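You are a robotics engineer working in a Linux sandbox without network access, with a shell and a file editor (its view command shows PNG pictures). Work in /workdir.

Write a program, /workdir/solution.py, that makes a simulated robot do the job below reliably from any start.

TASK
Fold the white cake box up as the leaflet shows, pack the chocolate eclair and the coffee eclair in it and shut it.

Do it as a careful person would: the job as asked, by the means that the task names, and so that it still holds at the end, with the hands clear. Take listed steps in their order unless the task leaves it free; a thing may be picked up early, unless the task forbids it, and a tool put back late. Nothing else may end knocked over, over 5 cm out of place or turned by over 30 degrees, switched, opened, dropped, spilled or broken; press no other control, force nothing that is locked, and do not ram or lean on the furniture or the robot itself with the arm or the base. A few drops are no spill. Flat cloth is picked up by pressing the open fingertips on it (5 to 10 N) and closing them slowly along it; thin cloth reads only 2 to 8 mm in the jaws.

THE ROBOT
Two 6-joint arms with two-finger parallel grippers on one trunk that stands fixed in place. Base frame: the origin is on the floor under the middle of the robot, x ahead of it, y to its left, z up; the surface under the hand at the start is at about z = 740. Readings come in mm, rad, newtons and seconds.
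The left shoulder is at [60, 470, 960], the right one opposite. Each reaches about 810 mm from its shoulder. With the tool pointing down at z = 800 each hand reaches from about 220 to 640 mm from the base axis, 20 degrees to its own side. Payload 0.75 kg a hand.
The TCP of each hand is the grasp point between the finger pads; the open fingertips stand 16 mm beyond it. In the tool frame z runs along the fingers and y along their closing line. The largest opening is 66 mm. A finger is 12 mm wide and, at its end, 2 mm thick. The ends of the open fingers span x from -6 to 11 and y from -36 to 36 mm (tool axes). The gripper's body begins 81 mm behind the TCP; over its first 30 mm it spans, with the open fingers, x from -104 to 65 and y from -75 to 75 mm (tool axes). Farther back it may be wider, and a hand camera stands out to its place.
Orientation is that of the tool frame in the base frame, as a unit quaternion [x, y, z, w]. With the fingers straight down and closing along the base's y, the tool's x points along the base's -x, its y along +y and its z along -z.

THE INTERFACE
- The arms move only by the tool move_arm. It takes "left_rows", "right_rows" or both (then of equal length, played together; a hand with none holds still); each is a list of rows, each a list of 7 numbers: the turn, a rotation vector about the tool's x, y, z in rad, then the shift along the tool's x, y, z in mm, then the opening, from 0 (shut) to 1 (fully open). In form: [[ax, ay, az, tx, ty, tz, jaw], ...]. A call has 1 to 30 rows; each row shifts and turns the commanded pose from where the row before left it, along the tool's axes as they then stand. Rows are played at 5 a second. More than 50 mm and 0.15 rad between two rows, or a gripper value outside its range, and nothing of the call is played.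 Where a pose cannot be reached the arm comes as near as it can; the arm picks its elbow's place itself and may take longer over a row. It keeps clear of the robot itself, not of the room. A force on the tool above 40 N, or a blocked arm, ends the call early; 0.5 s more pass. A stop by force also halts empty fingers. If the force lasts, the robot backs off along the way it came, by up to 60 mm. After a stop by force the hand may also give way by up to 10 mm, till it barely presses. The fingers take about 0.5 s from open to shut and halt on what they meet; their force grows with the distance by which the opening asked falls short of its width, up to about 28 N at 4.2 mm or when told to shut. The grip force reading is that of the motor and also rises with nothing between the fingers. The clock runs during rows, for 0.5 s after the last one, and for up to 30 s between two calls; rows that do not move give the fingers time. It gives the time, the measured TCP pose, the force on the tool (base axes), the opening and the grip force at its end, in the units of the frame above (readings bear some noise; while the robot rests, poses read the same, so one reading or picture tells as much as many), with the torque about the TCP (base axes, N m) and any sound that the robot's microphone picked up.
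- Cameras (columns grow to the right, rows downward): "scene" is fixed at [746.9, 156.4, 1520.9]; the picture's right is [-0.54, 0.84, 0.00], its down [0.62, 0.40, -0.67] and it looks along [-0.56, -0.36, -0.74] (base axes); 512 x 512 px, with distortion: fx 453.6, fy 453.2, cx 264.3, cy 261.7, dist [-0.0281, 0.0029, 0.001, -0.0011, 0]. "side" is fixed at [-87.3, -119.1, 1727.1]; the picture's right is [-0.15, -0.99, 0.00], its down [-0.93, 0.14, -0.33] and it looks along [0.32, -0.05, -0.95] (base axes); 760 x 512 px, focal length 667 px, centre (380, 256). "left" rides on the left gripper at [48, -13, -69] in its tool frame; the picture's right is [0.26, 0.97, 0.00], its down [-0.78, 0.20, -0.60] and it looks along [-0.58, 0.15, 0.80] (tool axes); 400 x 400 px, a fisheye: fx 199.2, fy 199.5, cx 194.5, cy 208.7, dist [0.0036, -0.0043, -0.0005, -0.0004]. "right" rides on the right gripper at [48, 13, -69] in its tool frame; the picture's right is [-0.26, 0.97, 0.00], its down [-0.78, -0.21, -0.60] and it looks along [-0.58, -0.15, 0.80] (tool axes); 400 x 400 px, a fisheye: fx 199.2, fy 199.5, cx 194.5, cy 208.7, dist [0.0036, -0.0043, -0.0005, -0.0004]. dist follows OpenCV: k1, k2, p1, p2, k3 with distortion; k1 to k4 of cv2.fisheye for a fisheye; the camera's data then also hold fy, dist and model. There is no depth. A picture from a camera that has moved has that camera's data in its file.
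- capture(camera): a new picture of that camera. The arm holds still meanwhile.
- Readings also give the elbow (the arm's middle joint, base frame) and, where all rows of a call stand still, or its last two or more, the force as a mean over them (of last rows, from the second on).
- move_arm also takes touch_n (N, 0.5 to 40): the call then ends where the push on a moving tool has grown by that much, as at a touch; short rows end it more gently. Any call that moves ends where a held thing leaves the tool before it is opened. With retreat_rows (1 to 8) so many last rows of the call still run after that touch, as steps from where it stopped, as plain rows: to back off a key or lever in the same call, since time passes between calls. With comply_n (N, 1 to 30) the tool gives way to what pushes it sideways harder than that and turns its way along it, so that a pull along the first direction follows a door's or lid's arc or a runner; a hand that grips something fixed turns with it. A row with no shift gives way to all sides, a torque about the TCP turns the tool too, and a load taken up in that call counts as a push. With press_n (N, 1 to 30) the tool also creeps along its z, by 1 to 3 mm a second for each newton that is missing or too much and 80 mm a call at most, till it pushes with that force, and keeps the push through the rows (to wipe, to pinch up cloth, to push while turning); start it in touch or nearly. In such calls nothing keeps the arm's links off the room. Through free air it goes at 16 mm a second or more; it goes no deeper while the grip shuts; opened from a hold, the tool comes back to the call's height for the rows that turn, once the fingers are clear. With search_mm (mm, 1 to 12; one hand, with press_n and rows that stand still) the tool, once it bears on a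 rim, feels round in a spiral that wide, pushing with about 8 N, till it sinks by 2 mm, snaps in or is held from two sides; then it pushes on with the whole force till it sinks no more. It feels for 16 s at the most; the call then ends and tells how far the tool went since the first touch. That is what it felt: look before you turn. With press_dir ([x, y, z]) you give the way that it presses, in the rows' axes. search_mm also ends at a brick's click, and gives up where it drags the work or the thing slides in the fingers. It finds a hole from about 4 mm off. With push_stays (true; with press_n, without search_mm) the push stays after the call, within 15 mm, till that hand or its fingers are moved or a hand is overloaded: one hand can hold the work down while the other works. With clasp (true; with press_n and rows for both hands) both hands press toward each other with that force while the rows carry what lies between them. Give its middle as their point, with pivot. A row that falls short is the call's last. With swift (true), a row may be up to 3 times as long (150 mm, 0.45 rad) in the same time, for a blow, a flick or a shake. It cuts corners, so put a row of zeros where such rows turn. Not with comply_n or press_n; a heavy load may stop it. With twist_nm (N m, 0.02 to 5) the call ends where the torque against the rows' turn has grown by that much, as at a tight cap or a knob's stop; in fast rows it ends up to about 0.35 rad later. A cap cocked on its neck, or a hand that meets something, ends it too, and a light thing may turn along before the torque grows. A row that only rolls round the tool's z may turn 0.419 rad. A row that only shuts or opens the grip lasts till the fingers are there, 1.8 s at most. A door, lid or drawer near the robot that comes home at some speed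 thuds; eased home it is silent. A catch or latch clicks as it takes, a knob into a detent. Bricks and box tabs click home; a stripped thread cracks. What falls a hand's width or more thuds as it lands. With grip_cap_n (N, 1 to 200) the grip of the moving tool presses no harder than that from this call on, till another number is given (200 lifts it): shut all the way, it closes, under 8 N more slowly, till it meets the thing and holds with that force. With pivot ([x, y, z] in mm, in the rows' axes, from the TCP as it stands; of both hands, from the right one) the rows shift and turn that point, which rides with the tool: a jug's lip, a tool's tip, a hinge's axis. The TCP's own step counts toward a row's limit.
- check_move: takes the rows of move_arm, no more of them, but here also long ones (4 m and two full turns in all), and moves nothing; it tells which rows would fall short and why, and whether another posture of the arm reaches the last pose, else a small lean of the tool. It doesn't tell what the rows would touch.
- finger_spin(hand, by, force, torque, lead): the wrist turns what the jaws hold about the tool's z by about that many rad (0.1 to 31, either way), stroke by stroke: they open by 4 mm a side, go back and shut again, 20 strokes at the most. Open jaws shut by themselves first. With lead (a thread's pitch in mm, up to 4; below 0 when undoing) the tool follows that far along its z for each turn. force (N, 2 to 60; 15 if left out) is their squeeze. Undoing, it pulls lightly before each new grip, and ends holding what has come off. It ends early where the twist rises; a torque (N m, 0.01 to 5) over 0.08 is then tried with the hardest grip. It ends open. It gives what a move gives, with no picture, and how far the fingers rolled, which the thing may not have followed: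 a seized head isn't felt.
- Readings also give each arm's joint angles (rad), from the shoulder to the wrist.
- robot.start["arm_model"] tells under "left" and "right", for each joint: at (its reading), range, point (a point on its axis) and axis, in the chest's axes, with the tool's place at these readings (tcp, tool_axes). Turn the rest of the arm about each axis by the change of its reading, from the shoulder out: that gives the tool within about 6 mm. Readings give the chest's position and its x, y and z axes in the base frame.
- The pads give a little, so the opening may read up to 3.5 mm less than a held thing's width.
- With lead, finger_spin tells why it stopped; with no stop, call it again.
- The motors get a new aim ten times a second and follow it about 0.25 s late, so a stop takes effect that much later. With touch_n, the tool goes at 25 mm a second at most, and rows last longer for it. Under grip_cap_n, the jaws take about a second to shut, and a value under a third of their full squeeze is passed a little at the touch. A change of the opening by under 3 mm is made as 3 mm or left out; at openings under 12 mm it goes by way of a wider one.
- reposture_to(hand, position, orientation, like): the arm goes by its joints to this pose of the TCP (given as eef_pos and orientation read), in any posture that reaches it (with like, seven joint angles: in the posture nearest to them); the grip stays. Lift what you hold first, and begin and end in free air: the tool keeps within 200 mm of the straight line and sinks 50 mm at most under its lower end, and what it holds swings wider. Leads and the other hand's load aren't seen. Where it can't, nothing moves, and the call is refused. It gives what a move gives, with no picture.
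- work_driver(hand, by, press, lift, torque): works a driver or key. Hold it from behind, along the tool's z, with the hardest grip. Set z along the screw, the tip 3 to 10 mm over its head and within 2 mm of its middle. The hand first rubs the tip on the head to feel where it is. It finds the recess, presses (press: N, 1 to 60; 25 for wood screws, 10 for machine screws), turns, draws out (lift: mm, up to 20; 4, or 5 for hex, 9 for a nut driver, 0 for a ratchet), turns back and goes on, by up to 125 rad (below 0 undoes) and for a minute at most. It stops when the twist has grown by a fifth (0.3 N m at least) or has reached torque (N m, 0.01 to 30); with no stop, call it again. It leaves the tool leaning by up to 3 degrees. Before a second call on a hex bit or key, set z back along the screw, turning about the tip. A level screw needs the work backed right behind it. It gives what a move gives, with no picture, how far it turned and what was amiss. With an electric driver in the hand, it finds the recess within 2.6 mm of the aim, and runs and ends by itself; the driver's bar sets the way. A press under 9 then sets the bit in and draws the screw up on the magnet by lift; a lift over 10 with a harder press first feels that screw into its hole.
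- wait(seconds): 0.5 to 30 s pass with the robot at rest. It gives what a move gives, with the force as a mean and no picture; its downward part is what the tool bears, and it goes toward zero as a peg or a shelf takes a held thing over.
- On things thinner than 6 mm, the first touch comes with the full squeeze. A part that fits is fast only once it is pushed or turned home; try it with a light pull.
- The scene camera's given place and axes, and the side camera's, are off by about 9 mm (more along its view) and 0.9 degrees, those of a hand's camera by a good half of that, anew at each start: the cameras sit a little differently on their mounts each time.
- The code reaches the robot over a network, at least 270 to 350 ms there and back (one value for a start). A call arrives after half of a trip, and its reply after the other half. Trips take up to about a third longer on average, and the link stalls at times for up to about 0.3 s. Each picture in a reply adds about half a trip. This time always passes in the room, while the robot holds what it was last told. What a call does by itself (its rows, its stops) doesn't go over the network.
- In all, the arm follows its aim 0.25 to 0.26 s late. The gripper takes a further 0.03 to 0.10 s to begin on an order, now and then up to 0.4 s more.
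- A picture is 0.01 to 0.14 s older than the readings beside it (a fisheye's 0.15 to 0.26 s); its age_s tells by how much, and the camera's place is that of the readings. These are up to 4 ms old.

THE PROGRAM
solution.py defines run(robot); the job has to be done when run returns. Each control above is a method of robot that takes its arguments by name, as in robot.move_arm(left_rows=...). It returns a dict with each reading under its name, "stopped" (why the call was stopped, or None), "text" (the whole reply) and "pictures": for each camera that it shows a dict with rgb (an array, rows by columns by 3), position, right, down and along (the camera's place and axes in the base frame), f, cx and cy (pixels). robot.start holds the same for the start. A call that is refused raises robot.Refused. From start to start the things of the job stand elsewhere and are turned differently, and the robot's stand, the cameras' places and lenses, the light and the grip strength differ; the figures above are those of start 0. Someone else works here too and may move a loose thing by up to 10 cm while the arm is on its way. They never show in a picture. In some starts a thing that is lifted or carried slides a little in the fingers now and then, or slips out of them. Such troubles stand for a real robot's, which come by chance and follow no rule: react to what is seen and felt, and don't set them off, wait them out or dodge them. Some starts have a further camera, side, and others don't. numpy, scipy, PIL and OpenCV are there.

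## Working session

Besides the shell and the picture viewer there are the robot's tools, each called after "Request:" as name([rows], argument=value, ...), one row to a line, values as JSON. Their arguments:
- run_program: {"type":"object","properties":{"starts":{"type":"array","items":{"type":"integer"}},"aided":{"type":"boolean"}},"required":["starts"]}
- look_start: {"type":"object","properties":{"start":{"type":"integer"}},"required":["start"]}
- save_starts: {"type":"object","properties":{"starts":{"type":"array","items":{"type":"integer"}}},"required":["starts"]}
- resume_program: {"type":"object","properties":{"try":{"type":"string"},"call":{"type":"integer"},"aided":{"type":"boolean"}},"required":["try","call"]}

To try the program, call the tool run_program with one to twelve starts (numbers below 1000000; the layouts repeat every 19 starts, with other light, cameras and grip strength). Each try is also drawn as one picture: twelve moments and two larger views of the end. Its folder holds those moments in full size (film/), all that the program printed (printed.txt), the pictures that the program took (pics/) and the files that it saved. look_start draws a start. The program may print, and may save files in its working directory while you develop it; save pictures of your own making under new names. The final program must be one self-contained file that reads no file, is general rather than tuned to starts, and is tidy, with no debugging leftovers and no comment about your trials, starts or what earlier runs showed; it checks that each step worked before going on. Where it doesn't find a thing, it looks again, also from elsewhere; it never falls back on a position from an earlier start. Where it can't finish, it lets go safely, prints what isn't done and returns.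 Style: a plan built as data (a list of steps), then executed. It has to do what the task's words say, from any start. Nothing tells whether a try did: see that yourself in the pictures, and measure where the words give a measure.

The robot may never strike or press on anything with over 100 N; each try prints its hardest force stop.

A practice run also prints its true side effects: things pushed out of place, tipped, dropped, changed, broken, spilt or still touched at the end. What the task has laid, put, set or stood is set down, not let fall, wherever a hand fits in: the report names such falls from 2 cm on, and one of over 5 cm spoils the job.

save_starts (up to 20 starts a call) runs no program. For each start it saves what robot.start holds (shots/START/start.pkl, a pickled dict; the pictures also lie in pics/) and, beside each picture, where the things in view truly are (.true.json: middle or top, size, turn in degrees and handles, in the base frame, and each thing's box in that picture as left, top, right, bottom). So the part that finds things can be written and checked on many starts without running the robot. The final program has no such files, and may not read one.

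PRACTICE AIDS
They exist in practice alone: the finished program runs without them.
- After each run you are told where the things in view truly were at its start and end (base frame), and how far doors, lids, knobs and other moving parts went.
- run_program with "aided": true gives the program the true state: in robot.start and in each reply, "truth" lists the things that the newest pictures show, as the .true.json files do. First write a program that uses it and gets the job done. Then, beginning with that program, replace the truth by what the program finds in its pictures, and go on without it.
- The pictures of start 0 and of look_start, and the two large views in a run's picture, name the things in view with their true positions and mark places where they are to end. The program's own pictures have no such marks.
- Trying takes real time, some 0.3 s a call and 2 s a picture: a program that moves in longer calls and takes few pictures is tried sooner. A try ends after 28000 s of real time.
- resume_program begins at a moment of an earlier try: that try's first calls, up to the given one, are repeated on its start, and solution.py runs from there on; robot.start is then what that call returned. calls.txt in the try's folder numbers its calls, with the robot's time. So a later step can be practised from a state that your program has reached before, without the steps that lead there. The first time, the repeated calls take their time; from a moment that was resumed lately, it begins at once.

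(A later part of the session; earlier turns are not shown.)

```bash
cd /workdir/dev && cat job.py plan.py
```

```text
# ---------------------------------------------------------------- the workplace

PARK = {"left": pose(down(), [280, 470, 1000]), "right": pose(down(), [280, -470, 1000])}
LOOKOUTS = [PARK, {"left": pose(down(-40), [300, 250, 1020]), "right": pose(down(), [275, -220, 1020])},
            {"left": pose(down(-90), [400, 330, 1040]), "right": pose(down(90), [380, -480, 1040])}]
# Views of the flat blank: the point looked at, the hand's yaw and lean, and the camera's distance.
CALIBRATION_VIEWS = {
    "right": [((60, -30), 0, (-25, 10), 290), ((20, -20), 50, (-10, 10), 300), ((20, -110), -40, (-15, 10), 250),
              ((0, -120), 90, (0, 25), 250), ((70, -90), 0, (10, 0), 200), ((20, 70), -80, (0, 10), 250)],
    "left": [((0, 110), -90, (0, -5), 290), ((20, 90), -45, (-10, -20), 260), ((0, 110), -125, (10, -10), 270),
             ((0, 70), -90, (15, -30), 230), ((40, 110), -10, (-10, -25), 240), ((0, 30), 60, (0, -25), 250)]}
# Outermost points of a hand, from its fingertips: fingers, rail, the two cameras and the wrist.
HAND_POINTS = np.array([(x, sign * y, z) for sign in (1, -1) for x, y, z in [
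    (0, 26, 0), (-21, 43, -45), (14, 43, -45), (-28, 75, -97), (28, 75, -97), (-60, 24, -97), (-85, 24, -97),
    (-108, 24, -97), (61, 28, -82), (-108, 24, -140), (-45, 45, -230), (45, 45, -230)]], float)
USUAL_PLACE = np.array([385.0, -190.0, 0.0])
HOVER = 115.0


def lack(margin, wanted):
    """0 with the wanted margin to spare, 1 with none, and more beyond."""
    return (max(0.0, wanted - margin) / wanted) ** 2


class Bench(Rig):
    """The robot at the table, with what it knows of the box, the leaflet and the tray."""

    def __init__(self, robot):
        super().__init__(robot)
        self.cameras, self.fixed = [name for name in robot.start["pictures"] if name not in HANDS], {}
        self.box = self.leaflet = self.tray = self.holder = self.seen_from = None
        self.calibrated, self.packed, self.outcomes = False, [], []

    # Looking

    def view(self, camera, rough=False):
        """A new picture; rough where the camera's pose is still to be found."""
        picture = self.call("capture", camera=camera)["pictures"][camera]
        if camera in HANDS:
            view = View(picture, self.arms[camera].camera(), (0.08, 20.0) if rough else (0.003, 1.0))
        else:
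            view = View(picture, camera_pose(picture), (0.02, 10.0)) if rough else View(picture, self.fixed[camera], (0.004, 4.0))
        view.clear = view.outside([body for hand, arm in self.arms.items()
                                   for body in arm.bodies()[:2 if hand == camera else None]])
        if camera not in HANDS:
            view.clear *= view.off_trunk()
        return view

    def observe(self, *hands):
        """Updates the belief about the box from these hands' cameras and the fixed ones, trying each outcome."""
        views, fits = [self.view(camera) for camera in (*hands, *self.fixed)], []
        for reach, doubt in ((20.0, 0.0), (120.0, UNSURE)):
            for outcome in ({}, *self.outcomes):
                box = self.box.supposing(outcome, doubt)
                fits.append((*track_box([copy(view) for view in views], box, reach), box))
            found, wanted, box = max(fits, key=lambda fit: fit[0] - 0.4 * fit[1])
            if found > 0.66 * wanted + 10:
                break
        if found < 0.45 * wanted + 15:
            raise Blocked("the box does not look as expected")
        box.doubts = {name: min(doubt, 3.0) for name, doubt in box.doubts.items()}
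        self.box = box

    def inspect(self, hand, T, gap=None):
        """Hovers over a pose in the box frame and looks at the box from there."""
        arm = self.arms[hand]
        for _ in range(3):
            goal = arm.within_reach(self.world(at_height(T, self.headroom(hand))))
            distance, angle = apart(goal, arm.aim)
            if self.seen_from == hand and distance < 20 and angle < 0.3:
                return
            self.travel(hand, goal, gap, self.headroom(hand), rest=3)
            self.observe(hand)
            self.seen_from = hand

    # Moving in the box frame

    def world(self, stop):
        B = on_table(self.box.place)
        return (B @ stop[0], stop[1]) if isinstance(stop, tuple) else B @ stop

    def where(self, hand):
        return inv(on_table(self.box.place)) @ self.arms[hand].aim

    def move(self, hand, *stops, **options):
        self.seen_from = None
        self.go(hand, *map(self.world, stops), **options)

    def trace(self, hand, course, **options):
        self.seen_from = None
        self.play({hand: [self.world(goal) for goal in course]}, **options)

    def bear(self, hand, force, rest=None):
        """Sets the hand's push (box frame), and lets it build up or fade for so many rows."""
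        self.arms[hand].push = turn_z(self.box.place[2]) @ force
        if rest:
            self.go(hand, self.arms[hand].aim, rest=rest)

    def headroom(self, hand):
        """How high the fingertips travel; the right hand's way leads over the lid."""
        if self.box is None or hand == "left":
            return HOVER
        return max(HOVER, self.box.rim()[:, 2].max() - TABLE + 45)

    def park(self, hand):
        if self.holder and self.holder[0] == hand:
            self.bear(hand, 0 * Z, rest=2)
            self.holder = None
        if apart(self.arms[hand].aim, PARK[hand])[0] > 15 or self.arms[hand].adrift:
            self.travel(hand, PARK[hand], SPAN, self.headroom(hand))

    def hold(self, holder):
        """Pins the box's floor to the table with the open fingertips of one hand; None lets it go."""
        if self.holder is holder:
            return
        if self.holder:
            self.park(self.holder[0])
        if holder:
            hand, T = holder
            self.park(other(hand))
            self.inspect(hand, T, 50)
            self.move(hand, (at_height(T, 13), 50), step=18, rest=0)
            self.move(hand, T, step=4, rest=0)
            self.holder = holder
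            self.bear(hand, -19 * Z, rest=3)

    def back_off(self):
        """Takes the pushes off, opens the jaws a little and draws both hands away."""
        self.holder = None
        for hand, arm in self.arms.items():
            arm.push, arm.trim = 0 * Z, np.zeros(6)
            if arm.aim[2, 3] < TABLE + self.headroom(hand) - 5:
                here = arm.within_reach(arm.tip())
                self.go(hand, (here, min(SPAN, arm.width + 12)), rest=4)
                self.go(hand, arm.within_reach(here @ pose(p=[0, 0, -15])), (arm.within_reach(here @ pose(p=[0, 0, -30])), SPAN),
                        arm.within_reach(here @ pose(p=[0, 0, -50])), step=8)
            self.park(hand)

    # Choosing where the box lies

    def from_leaflet(self, points):
        """How far the nearest of the points stays from the leaflet."""
        local = apply(inv(on_table(self.leaflet)), points)
        ahead = local @ np.cross(LEAFLET_SLOPE, Y)
        return np.max([ahead, np.abs(local[:, 1]) - LEAFLET_HALF, local[:, 2] - LEAFLET_TOP], 0).min()

    def room(self, points):
        """How far the nearest of the points stays from the leaflet and from the tray with its eclairs."""
        x, y, z = apply(inv(on_table(self.tray)), points).T
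        return min(self.from_leaflet(points), np.max([np.abs(x) - TRAY_HALF[0], np.abs(y) - TRAY_HALF[1], z - 27], 0).min())

    def strain(self, hand, T):
        """How ill a pose suits an arm: by its reach, its joints' ranges, its own stand and its wrist's dead point."""
        arm = self.arms[hand]
        q, reach = arm.joints_for(T), REACH - np.linalg.norm(arm.stretch(T))
        if q is None:
            return 10 + max(0.0, -reach)
        C = forward(hand, q)
        stand = apply(C, [0, 0, -94])[0] - 238 - 20 * abs(C[0, 1]) + 0.4 * max(0.0, C[2, 3] - TABLE - 30)
        return max(lack(reach, 25), lack(stand, 16), lack(np.degrees(np.minimum(q - Q_LOW, Q_HIGH - q).min()) - 2, 8),
                   0.8 * lack(np.degrees(abs(q[4])), 18))

    def trouble(self, place, poses, rim=np.zeros((1, 3))):
        """How ill a place of the box suits some poses of the hands and the box's rim (both in the box frame)."""
        B = on_table(place)
        points = np.concatenate([apply(B @ T, HAND_POINTS) for _, T in poses])
        parts = [self.strain(hand, B @ T) for hand, T in poses]
        parts += [lack(self.room(points), 18), lack(self.room(apply(B, rim)) - 3, 14)]
        return max(parts) + 0.2 * np.mean(parts)

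    def best_place(self, poses, next_poses, rim):
        def cost(place):
            now = self.trouble(place, poses, rim)
            usual = (((place - USUAL_PLACE) / [250, 300, 60]) ** 2).sum()
            return now + usual + 0.2 * (min(1.5, self.trouble(place, next_poses, rim)) if now < 2 else 1.5)

        places = np.array(list(product(range(345, 440, 15), range(-320, -90, 22), range(-24, 19, 6))), float)
        place = min(places, key=cost)
        return min(place + np.array(list(product((-6, 0, 6), (-9, 0, 9), (-2.5, 0, 2.5)))), key=cost)

    def make_room(self, poses, next_poses):
        """Moves the box, if the hands could not well take these poses where it lies."""
        rim = apply(inv(on_table(self.box.place)), self.box.rim())[::3]
        if self.trouble(self.box.place, poses) < 0.45:
            return
        place = self.best_place(poses, next_poses or poses, rim)
        for _ in range(3):
            if self.trouble(self.box.place, poses) < max(0.45, self.trouble(place, poses) + 0.3):
                return
            self.hold(None)
            self.park("left")
            (self.carry if self.box.angles["far side"] > 70 else self.drag)(on_table(place))

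    def drag(self, goal):
        """Slides the blank along the table under the fingertips."""
        grip = pose(down(), [0, -50, BOARD])
        self.inspect("right", grip, SPAN)
        self.move("right", (grip, SPAN), step=12, rest=0)
        self.bear("right", -12 * Z, rest=2)
        self.go("right", goal @ grip, step=8, turn=0.03, rest=2)
        self.box.place = place_of(self.arms["right"].tip() @ inv(grip))
        self.bear("right", 0 * Z, rest=1)
        self.inspect("right", grip)

    def carry(self, goal):
        """Slides the box along the table by its far side wall."""
        grip = pose(down(90), [82.5, 0, 28])
        self.inspect("right", grip, 30)
        self.move("right", (at_height(grip, 70), 30), rest=0)
        self.move("right", grip, step=14)
        self.settle("right")
        self.move("right", (grip, 0), rest=4, grip_cap_n=20)
        self.go("right", goal @ grip, step=10, turn=0.04, rest=2)
        self.settle("right")
        self.box.place = place_of(self.arms["right"].tip() @ inv(grip))
        self.go("right", (goal @ grip, 30), rest=2)
        self.inspect("right", grip)


def other(hand):
    return HANDS[1 - HANDS.index(hand)]


# ---------------------------------------------------------------- finding the things and calibrating


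def sight_blank(view, place, reach):
    """Finds the flat blank in one view: its place as seen, the camera in the box frame and the information on that."""
    box = Box(place)
    shift_box([view], box, reach, max(reach / 6, min(reach / 3, 12.0)))
    information = fit_box([view], box, (12, 6, 3, 2), play=(60.0, 60.0, 10.0))
    found, wanted = support(view, box)
    if found > 0.6 * wanted + 13:
        return box.place, inv(view.T @ on_table(box.place)), information
    return None


def lookouts(bench):
    """Takes the hands to one lookout after another."""
    for lookout in LOOKOUTS:
        for hand in HANDS:
            bench.travel(hand, lookout[hand], SPAN, rest=3)
        yield


def look_round(bench):
    """Finds the blank and the leaflet roughly, from afar."""
    bench.box, seated = None, []
    for _ in lookouts(bench):
        for view in [bench.view(name, rough=True) for name in (*bench.cameras, *HANDS)]:
            sighting = sight_blank(view, USUAL_PLACE, 230.0)
            if sighting:
                bench.box = bench.box or Box(sighting[0])
                view.T = inv(on_table(bench.box.place) @ sighting[1])
                seated.append(view)
        if seated:
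            bench.leaflet, likeness = find_leaflet(seated, bench.box)
            if likeness > LEAFLET_LIKENESS:
                return
    raise Blocked("the blank or the leaflet is not in sight")


def calibration_pose(bench, hand, point, yaw, lean, distance):
    """The pose nearest to the wanted one that the arm takes easily, well clear of the leaflet."""
    R, camera = down(yaw, lean), inv(TIP) @ MOUNT[hand]
    T = pose(R, apply(on_table(bench.box.place), [*point, 0]) - R @ apply(camera, Z * distance))
    T = at_height(T, max(T[2, 3], TABLE + 80))
    for shift in sorted(product(range(-180, 121, 12), range(-240, 241, 20), (0, 25, 50)), key=np.linalg.norm):
        if bench.strain(hand, shifted(T, shift)) < 0.3 and bench.from_leaflet(apply(shifted(T, shift), HAND_POINTS)) > 45:
            return shifted(T, shift)
    return PARK[hand]


def calibrate_arms(bench):
    """Looks at the flat blank from several poses of each hand, and fits the arms' errors and the blank's place."""
    mounts, shots = {}, []
    for hand in HANDS[::-1]:
        for way in CALIBRATION_VIEWS[hand]:
            bench.travel(hand, calibration_pose(bench, hand, *way), SPAN, 75, rest=3)
            shots.append((hand, bench.arms[hand].q, bench.view(hand, rough=True)))
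        bench.park(hand)
        mounts[hand] = fit_mount(hand, [view.picture for name, _, view in shots if name == hand])
    arms, place = {hand: (np.zeros(6), MOUNT[hand] @ twist(mounts[hand][0])) for hand in HANDS}, bench.box.place
    for reach, needed in ((70.0, 1), (24.0, 1), (12.0, 4)):
        sightings = []
        for hand, q, view in shots:
            view.T = inv(forward(hand, q + arms[hand][0]) @ arms[hand][1])
            sighting = sight_blank(view, place, reach)
            sightings += [(hand, q, *sighting[1:])] if sighting else []
        if min(sum(name == hand for name, *_ in sightings) for hand in HANDS) < needed:
            raise Blocked("a hand's camera saw too little of the blank")
        arms, place = calibrate(mounts, sightings, place)
    for hand, arm in bench.arms.items():
        arm.offsets, arm.mount = arms[hand]
        arm.rebase()
    bench.box, bench.fixed = Box(place), {}


def survey(bench, attempt):
    """Finds the things, and calibrates both arms and all cameras on the flat blank."""
    look_round(bench)
    calibrate_arms(bench)
    views = []
    for _ in lookouts(bench):
        for name in set(bench.cameras) - set(bench.fixed):
            sighting = sight_blank(bench.view(name, rough=True), bench.box.place, 48.0)
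            if sighting:
                bench.fixed[name] = on_table(bench.box.place) @ sighting[1]
        latest = [bench.view(name) for name in (*HANDS, *bench.fixed)]
        views += latest
        (bench.leaflet, leaflet), (bench.tray, tray) = find_leaflet(views, bench.box), find_tray(latest, bench.box)
        if leaflet > LEAFLET_LIKENESS and tray > 0.25:
            break
    else:
        raise Blocked("the leaflet or the tray is not in sight")
    bench.travel("right", calibration_pose(bench, "right", *CALIBRATION_VIEWS["right"][0]), SPAN, rest=3)
    sighting = sight_blank(bench.view("right"), bench.box.place, 24.0)
    if not sighting or np.linalg.norm(sighting[0] - bench.box.place) > 7:
        raise Blocked("the blank was moved meanwhile")
    bench.calibrated = True


# ---------------------------------------------------------------- the plan

# act(bench, attempt, *things) makes one attempt, and done(bench) judges it by what was last seen. poses are
# those that the hands must be able to take (box frame); holder is the hand that pins the box down meanwhile;
# outcomes are the states that an attempt may leave the box in.
Step = namedtuple("Step", "words act things done poses holder tries outcomes", defaults=[()])


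def at_least(**angles):
    return lambda bench: all(bench.box.angles[name.replace("_", " ")] >= angle for name, angle in angles.items())


def stands(name, angle):
    return lambda bench: bench.box.angles[name] >= angle


def holds(count):
    return lambda bench: len(bench.packed) >= count


def is_shut(bench):
    return bench.box.angles["back"] > 80 and bench.box.angles["back"] + bench.box.angles["lid"] > 174


def taking(hand, *goals):
    return [(hand, goal[0] if isinstance(goal, tuple) else goal) for goal in goals]


def build_plan():
    """The leaflet's steps in their order, with the packing before the last."""
    left_ahead = ("left", pose(down(90, (5, -35)), [0, 60, BOARD]))
    left_inside = ("left", pose(down(90, (5, -33)), [0, 22, BOARD]))
    right_upright = ("right", pose(down(90, (0, 15)), [0, -30, BOARD]))
    right_leaning = ("right", pose(down(-90, (0, 25)), [0, 3, BOARD]))
    sides = [Wall("far side", 81.5, 0, 0, 49, 90, 55), Wall("near side", -81.5, 0, 180, 49, -90, 55)]
    inner = Wall("top", 0, 135.6, 90, 53, -90, 32)
    wings = [Wall("far wing", 77.2, -232, 0, 40, 90, 25), Wall("near wing", -77.2, -232, 180, 40, -90, 25)]
    flap = Wall("flap", 0, -299.1, -90, 40, 90, 12)
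    back_ears = [Ear(f"{side} back ear", "right", (0, 10), 14) for side in SIDES]
    front_ears = [Ear("far front ear", "left", (12, -32), 25), Ear("near front ear", "left", (0, -30), 25)]

    rolling = (taking("left", on_inner(0, 64, 0), on_inner(45, 56, 0), scoop(150, 4), on_front(5), on_front(82))
               + taking("left", *[scoop(*key) for key in ROLL], PINCH) + taking("right", on_roll(60, 80, 54)))
    lifting = taking("right", on_flap(0, 59, 0), on_flap(48, 59, 0), from_behind(-330, 12),
                     *[behind_lid(*key) for key in BACK_UP[1:]])
    packing = taking("left", *[pose(down(90, (0, -24)), slot + 6 * Z) for slot in SLOTS])
    shutting = taking("left", BACKSTOP, shoehorn(69, 55)) + taking("right", behind_lid(42, 9, 50, 60, 18, 64), on_corner(84))
    finishing = lifting + packing + shutting

    return [
        Step("find the things and calibrate", survey, (), lambda bench: bench.calibrated, [], None, 3),
        *[Step(f"stand the {wall.name} wall up", raise_wall, (wall,), stands(wall.name, 72), wall.poses(), None, 12)
          for wall in sides],
        *[Step(f"fold the {ear.name} in", fold_ear, (ear,), stands(ear.name, 55), ear.poses(), holder, 3)
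          for ears, holder in ((back_ears, left_ahead), (front_ears, right_upright)) for ear in ears],
        Step("lift the inner wall's edge", raise_wall, (inner,), stands("top", 57), inner.poses(), None, 14),
        Step("lift the front wall off the table", lift_front, (), stands("front", 15), rolling, right_leaning, 3),
        Step("roll the inner wall into its slots", roll_front, (), stands("front", 82), rolling, right_leaning, 4,
             (LATCHED, SPRUNG)),
        *[Step(f"stand the lid's {wall.name} up", raise_wall, (wall,), stands(wall.name, 86), wall.poses(), None, 14)
          for wall in wings],
        Step("stand the lid's flap up", raise_wall, (flap,), stands("flap", 51), flap.poses(), None, 12),
        Step("set the back ears square", overfold_ears, (back_ears,), at_least(far_back_ear=80, near_back_ear=80),
             finishing, left_inside, 2),
        Step("lift the lid off the table", lift_lid, (),
             lambda bench: bench.box.angles["back"] + bench.box.angles["lid"] > 11, finishing, left_inside, 3),
        Step("raise the back wall", raise_back, (), stands("back", 30), finishing, left_inside, 3),
        Step("pack the first eclair", pack_eclair, (1,), holds(1), packing, None, 5),
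        Step("pack the second eclair", pack_eclair, (2,), holds(2), packing, None, 5),
        Step("shut the lid", shut_lid, (), is_shut, shutting, None, 4, (SHUT, AJAR)),
    ]


def needs(step):
    return step.poses + ([step.holder] if step.holder else [])


def perform(bench, step, following):
    """Attempts a step till it is seen to be done; False if it never is."""
    bench.outcomes = step.outcomes
    for attempt in range(step.tries):
        try:
            if step.poses:
                bench.make_room(needs(step), needs(following))
            bench.hold(step.holder)
            step.act(bench, attempt, *step.things)
        except Blocked as reason:
            print(f"{step.words}: {reason}")
            if not recover(bench):
                continue
        if step.done(bench):
            return True
    return False


def recover(bench):
    """Draws both hands clear and looks at the box afresh; False if that fails too."""
    for _ in range(3):
        try:
            bench.back_off()
            if bench.calibrated:
                bench.observe(*HANDS)
            return True
        except Blocked:
            pass
    return False


def run(robot):
    bench, plan = Bench(robot), build_plan()
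    for index, step in enumerate(plan):
        if not perform(bench, step, plan[min(index + 1, len(plan) - 1)]):
            recover(bench)
            print("Not done:", "; ".join(step.words for step in plan[index:]))
            return
    print("The box is folded, packed and shut.")
```

```bash
cd /workdir/dev && cat kin.py cam.py model.py rig.py
```

```text
import re
from collections import namedtuple
from copy import copy, deepcopy
from itertools import product

import cv2
import numpy as np
from scipy.spatial.distance import cdist
from scipy.spatial.transform import Rotation

# ---------------------------------------------------------------- geometry and kinematics

TABLE = 740.0
HAND_LENGTH = 199.7
SHOULDER = {"left": np.array([60.0, 470.0, 960.0]), "right": np.array([60.0, -470.0, 960.0])}
MIRROR = {"left": np.array([-1, 1, 1, -1, 1, -1.0]), "right": np.ones(6)}
Q_LOW = np.array([-3.054, -1.815, 0.035, -3.054, -1.833, -3.054])
Q_HIGH = np.array([3.054, 1.222, 3.107, 3.054, 2.199, 3.054])
X, Y, Z = np.eye(3)


def rot(vector):
    return cv2.Rodrigues(np.asarray(vector, float))[0]


def turn_z(degrees):
    return rot(Z * np.radians(degrees))


def rotvec(matrix):
    return Rotation.from_matrix(matrix).as_rotvec()


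def pose(R=np.eye(3), p=(0, 0, 0)):
    T = np.eye(4)
    T[:3, :3], T[:3, 3] = R, p
    return T


def inv(T):
    return pose(T[:3, :3].T, -T[:3, :3].T @ T[:3, 3])


def apply(T, points):
    return np.asarray(points, float) @ T[:3, :3].T + T[:3, 3]


def twist(x):
    return pose(rot(x[:3]), x[3:])


def untwist(T):
    return np.r_[rotvec(T[:3, :3]), T[:3, 3]]


def on_table(place):
    """The pose of a place (x, y, yaw in degrees) on the table."""
    return pose(turn_z(place[2]), [place[0], place[1], TABLE])


def place_of(T):
    return np.array([T[0, 3], T[1, 3], np.degrees(np.arctan2(T[1, 0], T[0, 0]))])


def unit(v):
    v = np.asarray(v, float)
    return v / np.linalg.norm(v)


FLANGE = rot(Y * np.pi / 2)
TIP = pose(p=[4.0, 0, 16])
MOUNT = {"left": pose(rot(np.radians([-31.2, -23.98, 72.42])), [48, -12.7, -70]),
         "right": pose(rot(np.radians([-25.7, -33.38, 100.82])), [48, 12.7, -70])}


def chain(hand, q):
    """Tool pose, and the points and axes of the six joints."""
    q = np.asarray(q) * MIRROR[hand]
    R1 = rot(Z * q[0])
    R2 = R1 @ rot(Y * q[1])
    R3 = R2 @ rot(Y * (q[2] - np.pi / 2))
    R4 = R3 @ rot(X * q[3])
    R5 = R4 @ rot(Y * q[4])
    R6 = R5 @ rot(X * q[5])
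    shoulder = SHOULDER[hand]
    elbow = shoulder + R2 @ [60, 0, 300]
    wrist = elbow + R3 @ [300, 0, 0]
    points = np.array([shoulder, shoulder, elbow, wrist, wrist, wrist])
    axes = np.array([Z, R1[:, 1], R1[:, 1], R3[:, 0], R4[:, 1], R5[:, 0]]) * MIRROR[hand][:, None]
    return pose(R6 @ FLANGE, wrist + R5 @ [HAND_LENGTH, 0, 0]), points, axes


def forward(hand, q):
    return chain(hand, q)[0]


def jacobian(hand, q):
    T, points, axes = chain(hand, q)
    return np.vstack([np.cross(axes, T[:3, 3] - points).T, axes.T])


def inverse(hand, T):
    """Elbow-up joint angles for a tool pose, or None where it is out of reach."""
    w = T[:3, 3] - HAND_LENGTH * T[:3, 2] - SHOULDER[hand]
    yaw = np.arctan2(w[1], w[0])
    r = np.hypot(w[0], w[1])
    d = np.hypot(r, w[2])
    upper, bend = np.hypot(60, 300), np.arctan2(60, 300)
    if d > upper + 299.5:
        return None
    lift = np.arccos((upper ** 2 + d ** 2 - 300 ** 2) / (2 * upper * d))
    knee = np.arccos((upper ** 2 + 300 ** 2 - d ** 2) / (2 * upper * 300))
    q2 = np.pi / 2 - np.arctan2(w[2], r) - lift - bend
    q3 = np.pi - knee + bend
    M = (rot(Z * yaw) @ rot(Y * (q2 + q3 - np.pi / 2))).T @ T[:3, :3] @ FLANGE.T
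    q = np.array([yaw, q2, q3, np.arctan2(M[1, 0], -M[2, 0]), np.arccos(np.clip(M[0, 0], -1, 1)),
                  np.arctan2(M[0, 1], M[0, 2])]) * MIRROR[hand]
    return q if np.all(q > Q_LOW) and np.all(q < Q_HIGH) else None


def camera_pose(picture):
    R = np.array([picture["right"], picture["down"], picture["along"]], float).T
    u, _, vt = np.linalg.svd(R)
    return pose(u @ vt, picture["position"])


def project(picture, points):
    """Pixels of points given in the camera's own frame."""
    x, y, z = np.moveaxis(np.asarray(points, float), -1, 0)
    k = picture.get("dist", np.zeros(5))
    if picture.get("model") == "fisheye":
        r = np.maximum(np.hypot(x, y), 1e-9)
        t = np.arctan2(r, z)
        t2 = np.minimum(t, 1.5) ** 2
        s = t * (1 + t2 * (k[0] + t2 * (k[1] + t2 * (k[2] + t2 * k[3])))) / r
        a, b = x * s, y * s
    else:
        z = np.maximum(z, 1e-3)
        x, y = np.clip(x / z, -1.5, 1.5), np.clip(y / z, -1.5, 1.5)
        r2 = x * x + y * y
        s = 1 + r2 * (k[0] + r2 * (k[1] + r2 * k[4]))
        a = x * s + 2 * k[2] * x * y + k[3] * (r2 + 2 * x * x)
        b = y * s + k[2] * (r2 + 2 * y * y) + 2 * k[3] * x * y
    return np.stack([picture["cx"] + picture["f"] * a, picture["cy"] + picture.get("fy", picture["f"]) * b], -1)


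def rays(picture, pixels):
    """Unit rays in the camera's own frame."""
    pixels = np.asarray(pixels, float).reshape(-1, 1, 2)
    K = np.array([[picture["f"], 0, picture["cx"]], [0, picture.get("fy", picture["f"]), picture["cy"]], [0, 0, 1]])
    k = np.asarray(picture.get("dist", np.zeros(5)), float)
    if picture.get("model") == "fisheye":
        flat = cv2.fisheye.undistortPoints(pixels, K, k)
    else:
        flat = cv2.undistortPoints(pixels, K, k)
    d = np.column_stack([flat.reshape(-1, 2), np.ones(len(flat))])
    return d / np.linalg.norm(d, axis=1, keepdims=True)


# ---------------------------------------------------------------- the box

# The flat blank in the box frame: u across (away from the robot), v toward the front wall, z up.
BOARD = 3.0
HALF_PANELS = {
    # name: (parent, hinge point, hinge axis, outline of the half at u > 0)
    "base": (None, None, None, [(0, 86.6), (81.5, 86.6), (81.5, -86.6), (0, -86.6)]),
    "front": ("base", (0, 86.6), X, [(0, 135.6), (81.5, 135.6), (81.5, 86.6), (0, 86.6)]),
    "top": ("front", (0, 135.6), X, [(0, 142.3), (79, 142.3), (79, 135.6), (0, 135.6)]),
    "inner": ("top", (0, 142.3), X, [(0, 188.5), (27, 188.5), (29, 192), (61, 192), (63, 188.5),
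                                     (76.3, 188.5), (79, 142.3), (0, 142.3)]),
    "back": ("base", (0, -86.6), -X, [(0, -86.6), (81.5, -86.6), (81.5, -135.5), (0, -135.5)]),
    "lid": ("back", (0, -135.5), -X, [(0, -135.5), (77.2, -135.5), (77.2, -299.1), (0, -299.1)]),
    "flap": ("lid", (0, -299.1), -X, [(0, -299.1), (72, -299.1), (60, -339), (0, -339)]),
}
PAIRED_PANELS = {
    "side": ("base", (81.5, 0), -Y, [(81.5, 83.3), (130.5, 83.3), (130.5, -83.3), (81.5, -83.3)]),
    "front ear": ("side", (0, 83.3), X, [(84.5, 83.3), (84.5, 142), (118, 142), (129, 122), (129, 83.3)]),
    "back ear": ("side", (0, -83.3), -X, [(84.5, -83.3), (129, -83.3), (129, -119), (118, -139.5),
                                          (84.5, -139.5)]),
    "wing": ("lid", (77.2, 0), -Y, [(77.2, -142), (87, -146), (97, -156), (108, -171), (117, -187),
                                    (117, -277), (77.2, -292)]),
}
SIDES = {"far": 1, "near": -1}


def build_panels():
    panels = {}
    for name, (parent, point, axis, half) in HALF_PANELS.items():
        panels[name] = (parent, point, axis, np.array(half[1:-1] + [(-u, v) for u, v in half[-2:0:-1]], float))
    for side, sign in SIDES.items():
        for name, (parent, point, axis, outline) in PAIRED_PANELS.items():
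            panels[f"{side} {name}"] = (f"{side} side" if parent == "side" else parent, (point[0] * sign, point[1]),
                                        axis * [1, sign, 1], np.array(outline[::sign], float) * [sign, 1])
    return panels


PANELS = build_panels()
NAMES = list(PANELS)
SLOT = np.array([(27, 77.7), (63, 77.7), (63, 81.8), (27, 81.8)])
PLAN_ORIGIN = np.array([140, 350])


def folds(angles):
    """Each panel's angle to its parent. The narrow top and the inner wall share one angle between them."""
    return np.array([angles.get("top", 0) / 2 if name in ("top", "inner") else angles.get(name, 0) for name in PANELS])


def panel_poses(angles):
    """For each panel, where its flat points get to (box frame) at these crease angles in degrees."""
    poses = {"base": np.eye(4)}
    for (name, (parent, point, axis, _)), fold in list(zip(PANELS.items(), folds(angles)))[1:]:
        R, c = rot(axis * np.radians(fold)), np.array([*point, BOARD / 2])
        poses[name] = poses[parent] @ pose(R, c - R @ c)
    return poses


def with_children(names):
    """These panels and all that hang on them."""
    names = set(names)
    for name, (parent, *_) in PANELS.items():
        if parent in names:
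            names.add(name)
    return names


def along_outline(corners, step):
    """Evenly spaced points round a polygon, and the outline's direction at each."""
    points, ways = [], []
    for a, b in zip(corners, np.roll(corners, -1, 0)):
        count = max(1, round(np.linalg.norm(b - a) / step))
        points += [a + (b - a) * (k + 0.5) / count for k in range(count)]
        ways += [unit(b - a)] * count
    return np.array(points), np.array(ways)


def draw_plan():
    """The flat blank as a map of panel numbers, one cell to a millimetre."""
    plan = np.full((560, 280), -1, "i1")
    for number, (*_, outline) in enumerate(PANELS.values()):
        cv2.fillPoly(plan, [np.round((outline + PLAN_ORIGIN) * 8).astype("i4")], number, shift=3)
    return plan


PLAN = draw_plan()


def panel_at(points):
    u, v = np.moveaxis(np.clip(np.round(points[..., :2] + PLAN_ORIGIN), 0, [279, 559]).astype(int), -1, 0)
    return PLAN[v, u]


Rim = namedtuple("Rim", "panel face point way out crease")


def build_rim():
    """Points round both faces (1 inner, -1 outer) of all flat panels, with the directions along and out of them.

    crease is the number of the panel that hinges at a point, and 0 on a cut edge."""
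    outlines = [(number, panel[3]) for number, panel in enumerate(PANELS.values())] + [(0, SLOT), (0, SLOT - [90, 0])]
    parts = []
    for (number, outline), face in product(outlines, (1, -1)):
        points, ways = along_outline(np.column_stack([outline, np.full(len(outline), BOARD * (face > 0))]), 7.0)
        beside = panel_at(points + 1.6 * np.cross(Z, ways))
        crease = np.where((beside >= 0) & (beside != number), np.maximum(beside, number), 0)
        parts.append((np.full(len(points), number), np.full(len(points), face), points, ways, np.cross(Z, ways), crease))
    return Rim(*map(np.concatenate, zip(*parts)))


RIM = build_rim()


def turned(poses, vectors):
    return np.einsum("nij,nj->ni", poses[:, :3, :3], vectors)


def carried(poses, points):
    return turned(poses, points) + poses[:, :3, 3]


def placed_panels(place, angles):
    """The poses of all panels in the base frame."""
    return on_table(place) @ np.array(list(panel_poses(angles).values()))


class Box:
    """The box as it is believed to be: its place on the table, and its creases' angles with their doubts."""

    def __init__(self, place):
        self.place = np.array(place, float)
        self.angles = {name: 0.0 for name in PANELS if name not in ("base", "inner")}
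        self.doubts = dict.fromkeys(self.angles, 0.0)

    def expect(self, name, angle, doubt):
        self.angles[name], self.doubts[name] = float(angle), doubt

    def supposing(self, outcome, least=0.0):
        """A copy with an outcome (an angle and a doubt for some creases), and at least so much doubt about every started crease."""
        box = Box(self.place)
        for name in self.angles:
            angle, doubt = outcome.get(name, (self.angles[name], self.doubts[name]))
            box.expect(name, angle, doubt and max(doubt, least))
        return box

    def rim(self):
        return carried(placed_panels(self.place, self.angles)[RIM.panel], RIM.point)


# ---------------------------------------------------------------- moving the hands

HANDS = ("left", "right")
SPAN = 66.0
REACH = 598.0
DOWN = np.diag([-1.0, 1.0, -1.0])
SOFTNESS = np.radians([0.45, 0.22, 0.2, 0.25, 0.25, 1.0])
# The hand's shape, from its fingertips: a finger from its inner face, and the rest as rods (two ends and a radius).
FINGER = np.array([(x, y, 2 - z) for z in range(0, 90, 8) for x in (-7 - 0.36 * z, 7 + 0.18 * z) for y in (-2, 4 + 0.36 * z)])
HAND_RODS = [((0, 0, -135), (0, 0, -215), 46), ((0, -55, -112), (0, 55, -112), 30), ((-85, 0, -120), (-40, 0, -130), 34),
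             ((52, 0, -105), (40, 0, -115), 26)]
BALL = np.array([unit(way) for way in product((-1, 0, 1), repeat=3) if any(way)])


class Blocked(Exception):
    """An attempt cannot go on; the step may be tried again."""


def down(yaw=0.0, lean=(0.0, 0.0)):
    """Fingers down, turned by yaw about the vertical, then swung by so many degrees to point toward lean."""
    return rot(np.cross(np.radians([lean[0], lean[1], 0.0]), Z)) @ turn_z(yaw) @ DOWN


def by_finger(R, point, sign, gap):
    """The pose that puts the tip of the finger on the tool's sign * y side at a point."""
    return pose(R, np.asarray(point, float) - R[:, 1] * sign * gap / 2)


def between(A, B, t):
    return pose(A[:3, :3] @ rot(rotvec(A[:3, :3].T @ B[:3, :3]) * t), A[:3, 3] + (B[:3, 3] - A[:3, 3]) * t)


def apart(A, B):
    return np.linalg.norm(B[:3, 3] - A[:3, 3]), np.linalg.norm(rotvec(A[:3, :3].T @ B[:3, :3]))


def shifted(T, by):
    return pose(T[:3, :3], T[:3, 3] + by)


def at_height(T, z):
    return shifted(T, Z * (z - T[2, 3]))


class Arm:
    """One arm: its calibration, and the commands that bring the true fingertips to a pose.

    A push (newtons, base axes) is made by commanding the soft joints beyond the pose."""

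    def __init__(self, name):
        self.name = name
        self.offsets, self.mount = np.zeros(6), MOUNT[name]
        self.q = self.command = self.aim = None
        self.adrift = True
        self.gap = self.width = SPAN
        self.way, self.trim = np.zeros(6), np.zeros(6)
        self.push, self.load = np.zeros(3), np.zeros(3)

    def tip(self):
        return forward(self.name, self.q + self.offsets) @ TIP

    def camera(self):
        return forward(self.name, self.q + self.offsets) @ self.mount

    def bodies(self):
        """Convex point sets that together enclose the arm and its hand."""
        _, joints, _ = chain(self.name, self.q + self.offsets)
        elbow, wrist, tip = joints[2], joints[3], self.tip()
        links = [(joints[1], 62, elbow, 62), (elbow, 62, 0.7 * elbow + 0.3 * wrist, 56), (elbow, 42, wrist, 42)]
        links += [(apply(tip, a), radius, apply(tip, b), radius) for a, b, radius in HAND_RODS]
        fingers = [apply(tip, (FINGER + Y * self.width / 2) * [1, sign, 1]) for sign in (1, -1)]
        return fingers + [np.concatenate([a + BALL * r, b + BALL * s]) for a, r, b, s in links]

    def joints_for(self, T):
        q = inverse(self.name, T @ inv(TIP))
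        return None if q is None else q - self.offsets

    def stretch(self, T):
        """From the shoulder to the wrist."""
        return apply(T, [-TIP[0, 3], 0, -TIP[2, 3] - HAND_LENGTH]) - SHOULDER[self.name]

    def within_reach(self, T):
        stretch = self.stretch(T)
        return shifted(T, -unit(stretch) * max(0.0, np.linalg.norm(stretch) - REACH))

    def slack(self, q):
        """By how much each joint sags under the arm's weight, and by how much friction holds it back."""
        T, points, axes = chain(self.name, q)
        hand = T[:3, 3] - 100 * T[:3, 2]

        def lever(point, joint):
            return axes[joint] @ np.cross(Z, point - points[joint]) / 1000

        shoulder = 0.6 * lever(points[2], 1) + 0.8 * lever(points[3], 1) + lever(hand, 1)
        elbow = 0.8 * lever(points[3], 2) + lever(hand, 2)
        sag = [0, -1.32 * shoulder, -0.4 * elbow, -6 * lever(hand, 3), -3 * lever(hand, 4), 0]
        return np.radians(sag), np.radians([0.1, 0.08 + 0.68 * shoulder, 0.3, 0.1, 0.11, 0.1])

    def rebase(self):
        """Takes the arm to be commanded to where it stands."""
        self.command, self.aim = forward(self.name, self.q + self.slack(self.q)[0]), self.tip()
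        self.way, self.trim, self.load = np.zeros(6), np.zeros(6), np.zeros(3)
        self.adrift = True

    def row(self, T, gap):
        q, before = self.joints_for(T), self.joints_for(self.aim)
        if before is not None:
            self.way = np.clip(self.way + (q - before) / np.radians(0.12), -1, 1)
        sag, friction = self.slack(q)
        self.load = self.load + np.clip(self.push - self.load, -7, 7)
        give = SOFTNESS * (jacobian(self.name, q)[:3].T @ self.load) / 1000
        step = untwist(inv(self.command) @ forward(self.name, q + sag + friction * self.way + give + self.trim))
        step /= max(1.0, np.linalg.norm(step[:3]) / 0.148, np.linalg.norm(step[3:]) / 49)
        self.command, self.aim, self.gap = self.command @ twist(step), T, gap
        return [float(x) for x in (*step, np.clip(gap / SPAN, 0, 1))]

    def parts(self, A, B):
        """Into how many rows the way from A to B has to be split."""
        distance, angle = apart(A, B)
        a, b = self.joints_for(A), self.joints_for(B)
        turn = 0 if a is None or b is None else np.abs(a - b).max()
        return int(np.ceil(max(distance / 32, angle / 0.115, turn / 0.17, 1) - 1e-6))

    def course(self, stops, step=28.0, turn=0.09):
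        """Evenly spaced poses and openings through the stops, each a pose or a pose with an opening."""
        A, gap, out = self.aim, self.gap, []
        for stop in stops:
            B, to = stop if isinstance(stop, tuple) else (stop, gap)
            distance, angle = apart(A, B)
            count = int(np.ceil(max(distance / step, angle / turn, abs(to - gap) / 22, 1) - 1e-6))
            out += [(between(A, B, k / count), gap + (to - gap) * k / count) for k in range(1, count + 1)]
            A, gap = B, to
        return out

    def swing(self, T, gap):
        """A course to T in which all joints turn evenly, and the tips stay above the straight line."""
        a, b = self.joints_for(self.aim), self.joints_for(T)
        if a is None or b is None:
            return self.course([(T, gap)])
        count, out = self.parts(self.aim, T), []
        for t in np.arange(1, count + 1) / count:
            P = forward(self.name, a + (b - a) * t + self.offsets) @ TIP
            line = self.aim[2, 3] + (T[2, 3] - self.aim[2, 3]) * t
            out.append((self.within_reach(at_height(P, max(P[2, 3], line))), self.gap + (gap - self.gap) * t))
        return out


class Rig:
    """The robot, moved by the poses of its fingertips."""

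    def __init__(self, robot):
        self.robot = robot
        self.arms = {name: Arm(name) for name in HANDS}
        self.clicks = 0
        self.note(robot.start)
        for arm in self.arms.values():
            arm.rebase()

    def note(self, reply):
        for name, arm in self.arms.items():
            if f"{name}_joint angles" in reply:
                arm.q = np.delete(np.array(reply[f"{name}_joint angles"], float), 2)
                arm.width = reply[f"{name}_grip_width"]
        for heard in re.findall(r"heard:.*", reply.get("text", "")):
            self.clicks += heard.count("click")
        return reply

    def call(self, control, **arguments):
        try:
            return self.note(getattr(self.robot, control)(**arguments))
        except self.robot.Refused as refusal:
            raise Blocked(f"{control} was refused: {refusal}") from None

    def wait(self, seconds):
        self.call("wait", seconds=seconds)

    def anchor(self, hand):
        """In free air: gives the arm an absolute command where it is, so that the commanded pose is known."""
        arm = self.arms[hand]
        arm.rebase()
        self.call("reposture_to", hand=hand, position=arm.command[:3, 3].tolist(),
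                  orientation=Rotation.from_matrix(arm.command[:3, :3]).as_quat().tolist())
        arm.aim, arm.adrift = arm.tip(), False

    def refine(self, courses):
        """Pads the courses to one length, and splits the rows in which a joint would turn too far."""
        out = {hand: [(self.arms[hand].aim, None)] for hand in courses}
        for k in range(max(map(len, courses.values()))):
            goals = {hand: course[min(k, len(course) - 1)] for hand, course in courses.items()}
            parts = max(self.arms[hand].parts(out[hand][-1][0], T) for hand, (T, _) in goals.items())
            for hand, (T, gap) in goals.items():
                out[hand] += [(between(out[hand][-1][0], T, i / parts), gap) for i in range(1, parts + 1)]
        for hand, course in out.items():
            if any(self.arms[hand].joints_for(T) is None for T, _ in course[1:]):
                raise Blocked(f"out of the {hand} hand's reach")
        return {hand: course[1:] for hand, course in out.items()}

    def play(self, courses, rest=1, patience=3, **options):
        """Plays lists of (pose, opening) for one hand or both, going on after so many stops."""
        courses = {hand: course + course[-1:] * rest for hand, course in self.refine(courses).items()}
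        while any(courses.values()):
            rows = {f"{hand}_rows": [self.arms[hand].row(*goal) for goal in course[:30]]
                    for hand, course in courses.items()}
            reply = self.call("move_arm", **rows, **options)
            if "out of reach" in reply["text"]:
                for hand in courses:
                    self.arms[hand].rebase()
                raise Blocked("a pose was out of reach")
            if reply["stopped"]:
                courses, patience = self.take_up(courses, reply["stopped"]), patience - 1
                if patience < 0:
                    raise Blocked(reply["stopped"])
                courses = self.refine(courses)
            else:
                courses = {hand: course[30:] for hand, course in courses.items()}

    def take_up(self, courses, stop):
        """What is left to play after a stop, which takes the push off both hands."""
        row = re.search(r"row (\d+)", stop)
        done = int(row.group(1)) - 1 if row else min(30, *map(len, courses.values())) - 1
        left = {}
        for hand, arm in self.arms.items():
            if hand in courses:
                left[hand] = [(arm.within_reach(arm.tip()), courses[hand][done][1])] * 3 + courses[hand][done:]
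            elif arm.push.any():
                left[hand] = [(arm.aim, arm.gap)]
            arm.rebase()
        return left

    def go(self, hand, *stops, step=28.0, turn=0.09, **options):
        self.play({hand: self.arms[hand].course(stops, step, turn)}, **options)

    def follow(self, hand, course, **options):
        """Plays a course against a load, trimming the command by what the hand lags."""
        arm = self.arms[hand]
        for first in range(0, len(course), 7):
            self.play({hand: course[first:first + 7]}, **options)
            arm.trim = np.clip(arm.trim + 0.6 * (arm.joints_for(arm.aim) - arm.q), -0.03, 0.03)

    def error(self, hand):
        arm = self.arms[hand]
        return arm.tip()[:3, 3] - arm.aim[:3, 3]

    def settle(self, hand):
        """In free air: trims the command till the fingertips are where they were sent."""
        arm = self.arms[hand]
        for _ in range(2):
            if np.linalg.norm(self.error(hand)) > 1.5:
                arm.trim = np.clip(arm.trim + 0.8 * (arm.joints_for(arm.aim) - arm.q), -0.02, 0.02)
                self.go(hand, arm.aim)

    def rise(self, hand, height, **options):
        arm = self.arms[hand]
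        if arm.aim[2, 3] < TABLE + height - 2:
            self.go(hand, arm.within_reach(at_height(arm.aim, TABLE + height)), **options)

    def travel(self, hand, T, gap=None, height=100.0, rest=1):
        """Up to a height over the table, and from there through free air to T."""
        arm = self.arms[hand]
        self.rise(hand, height, rest=0)
        if arm.adrift:
            self.anchor(hand)
        arm.trim = np.zeros(6)
        self.play({hand: arm.swing(arm.within_reach(T), arm.gap if gap is None else gap)}, rest, patience=0)
```

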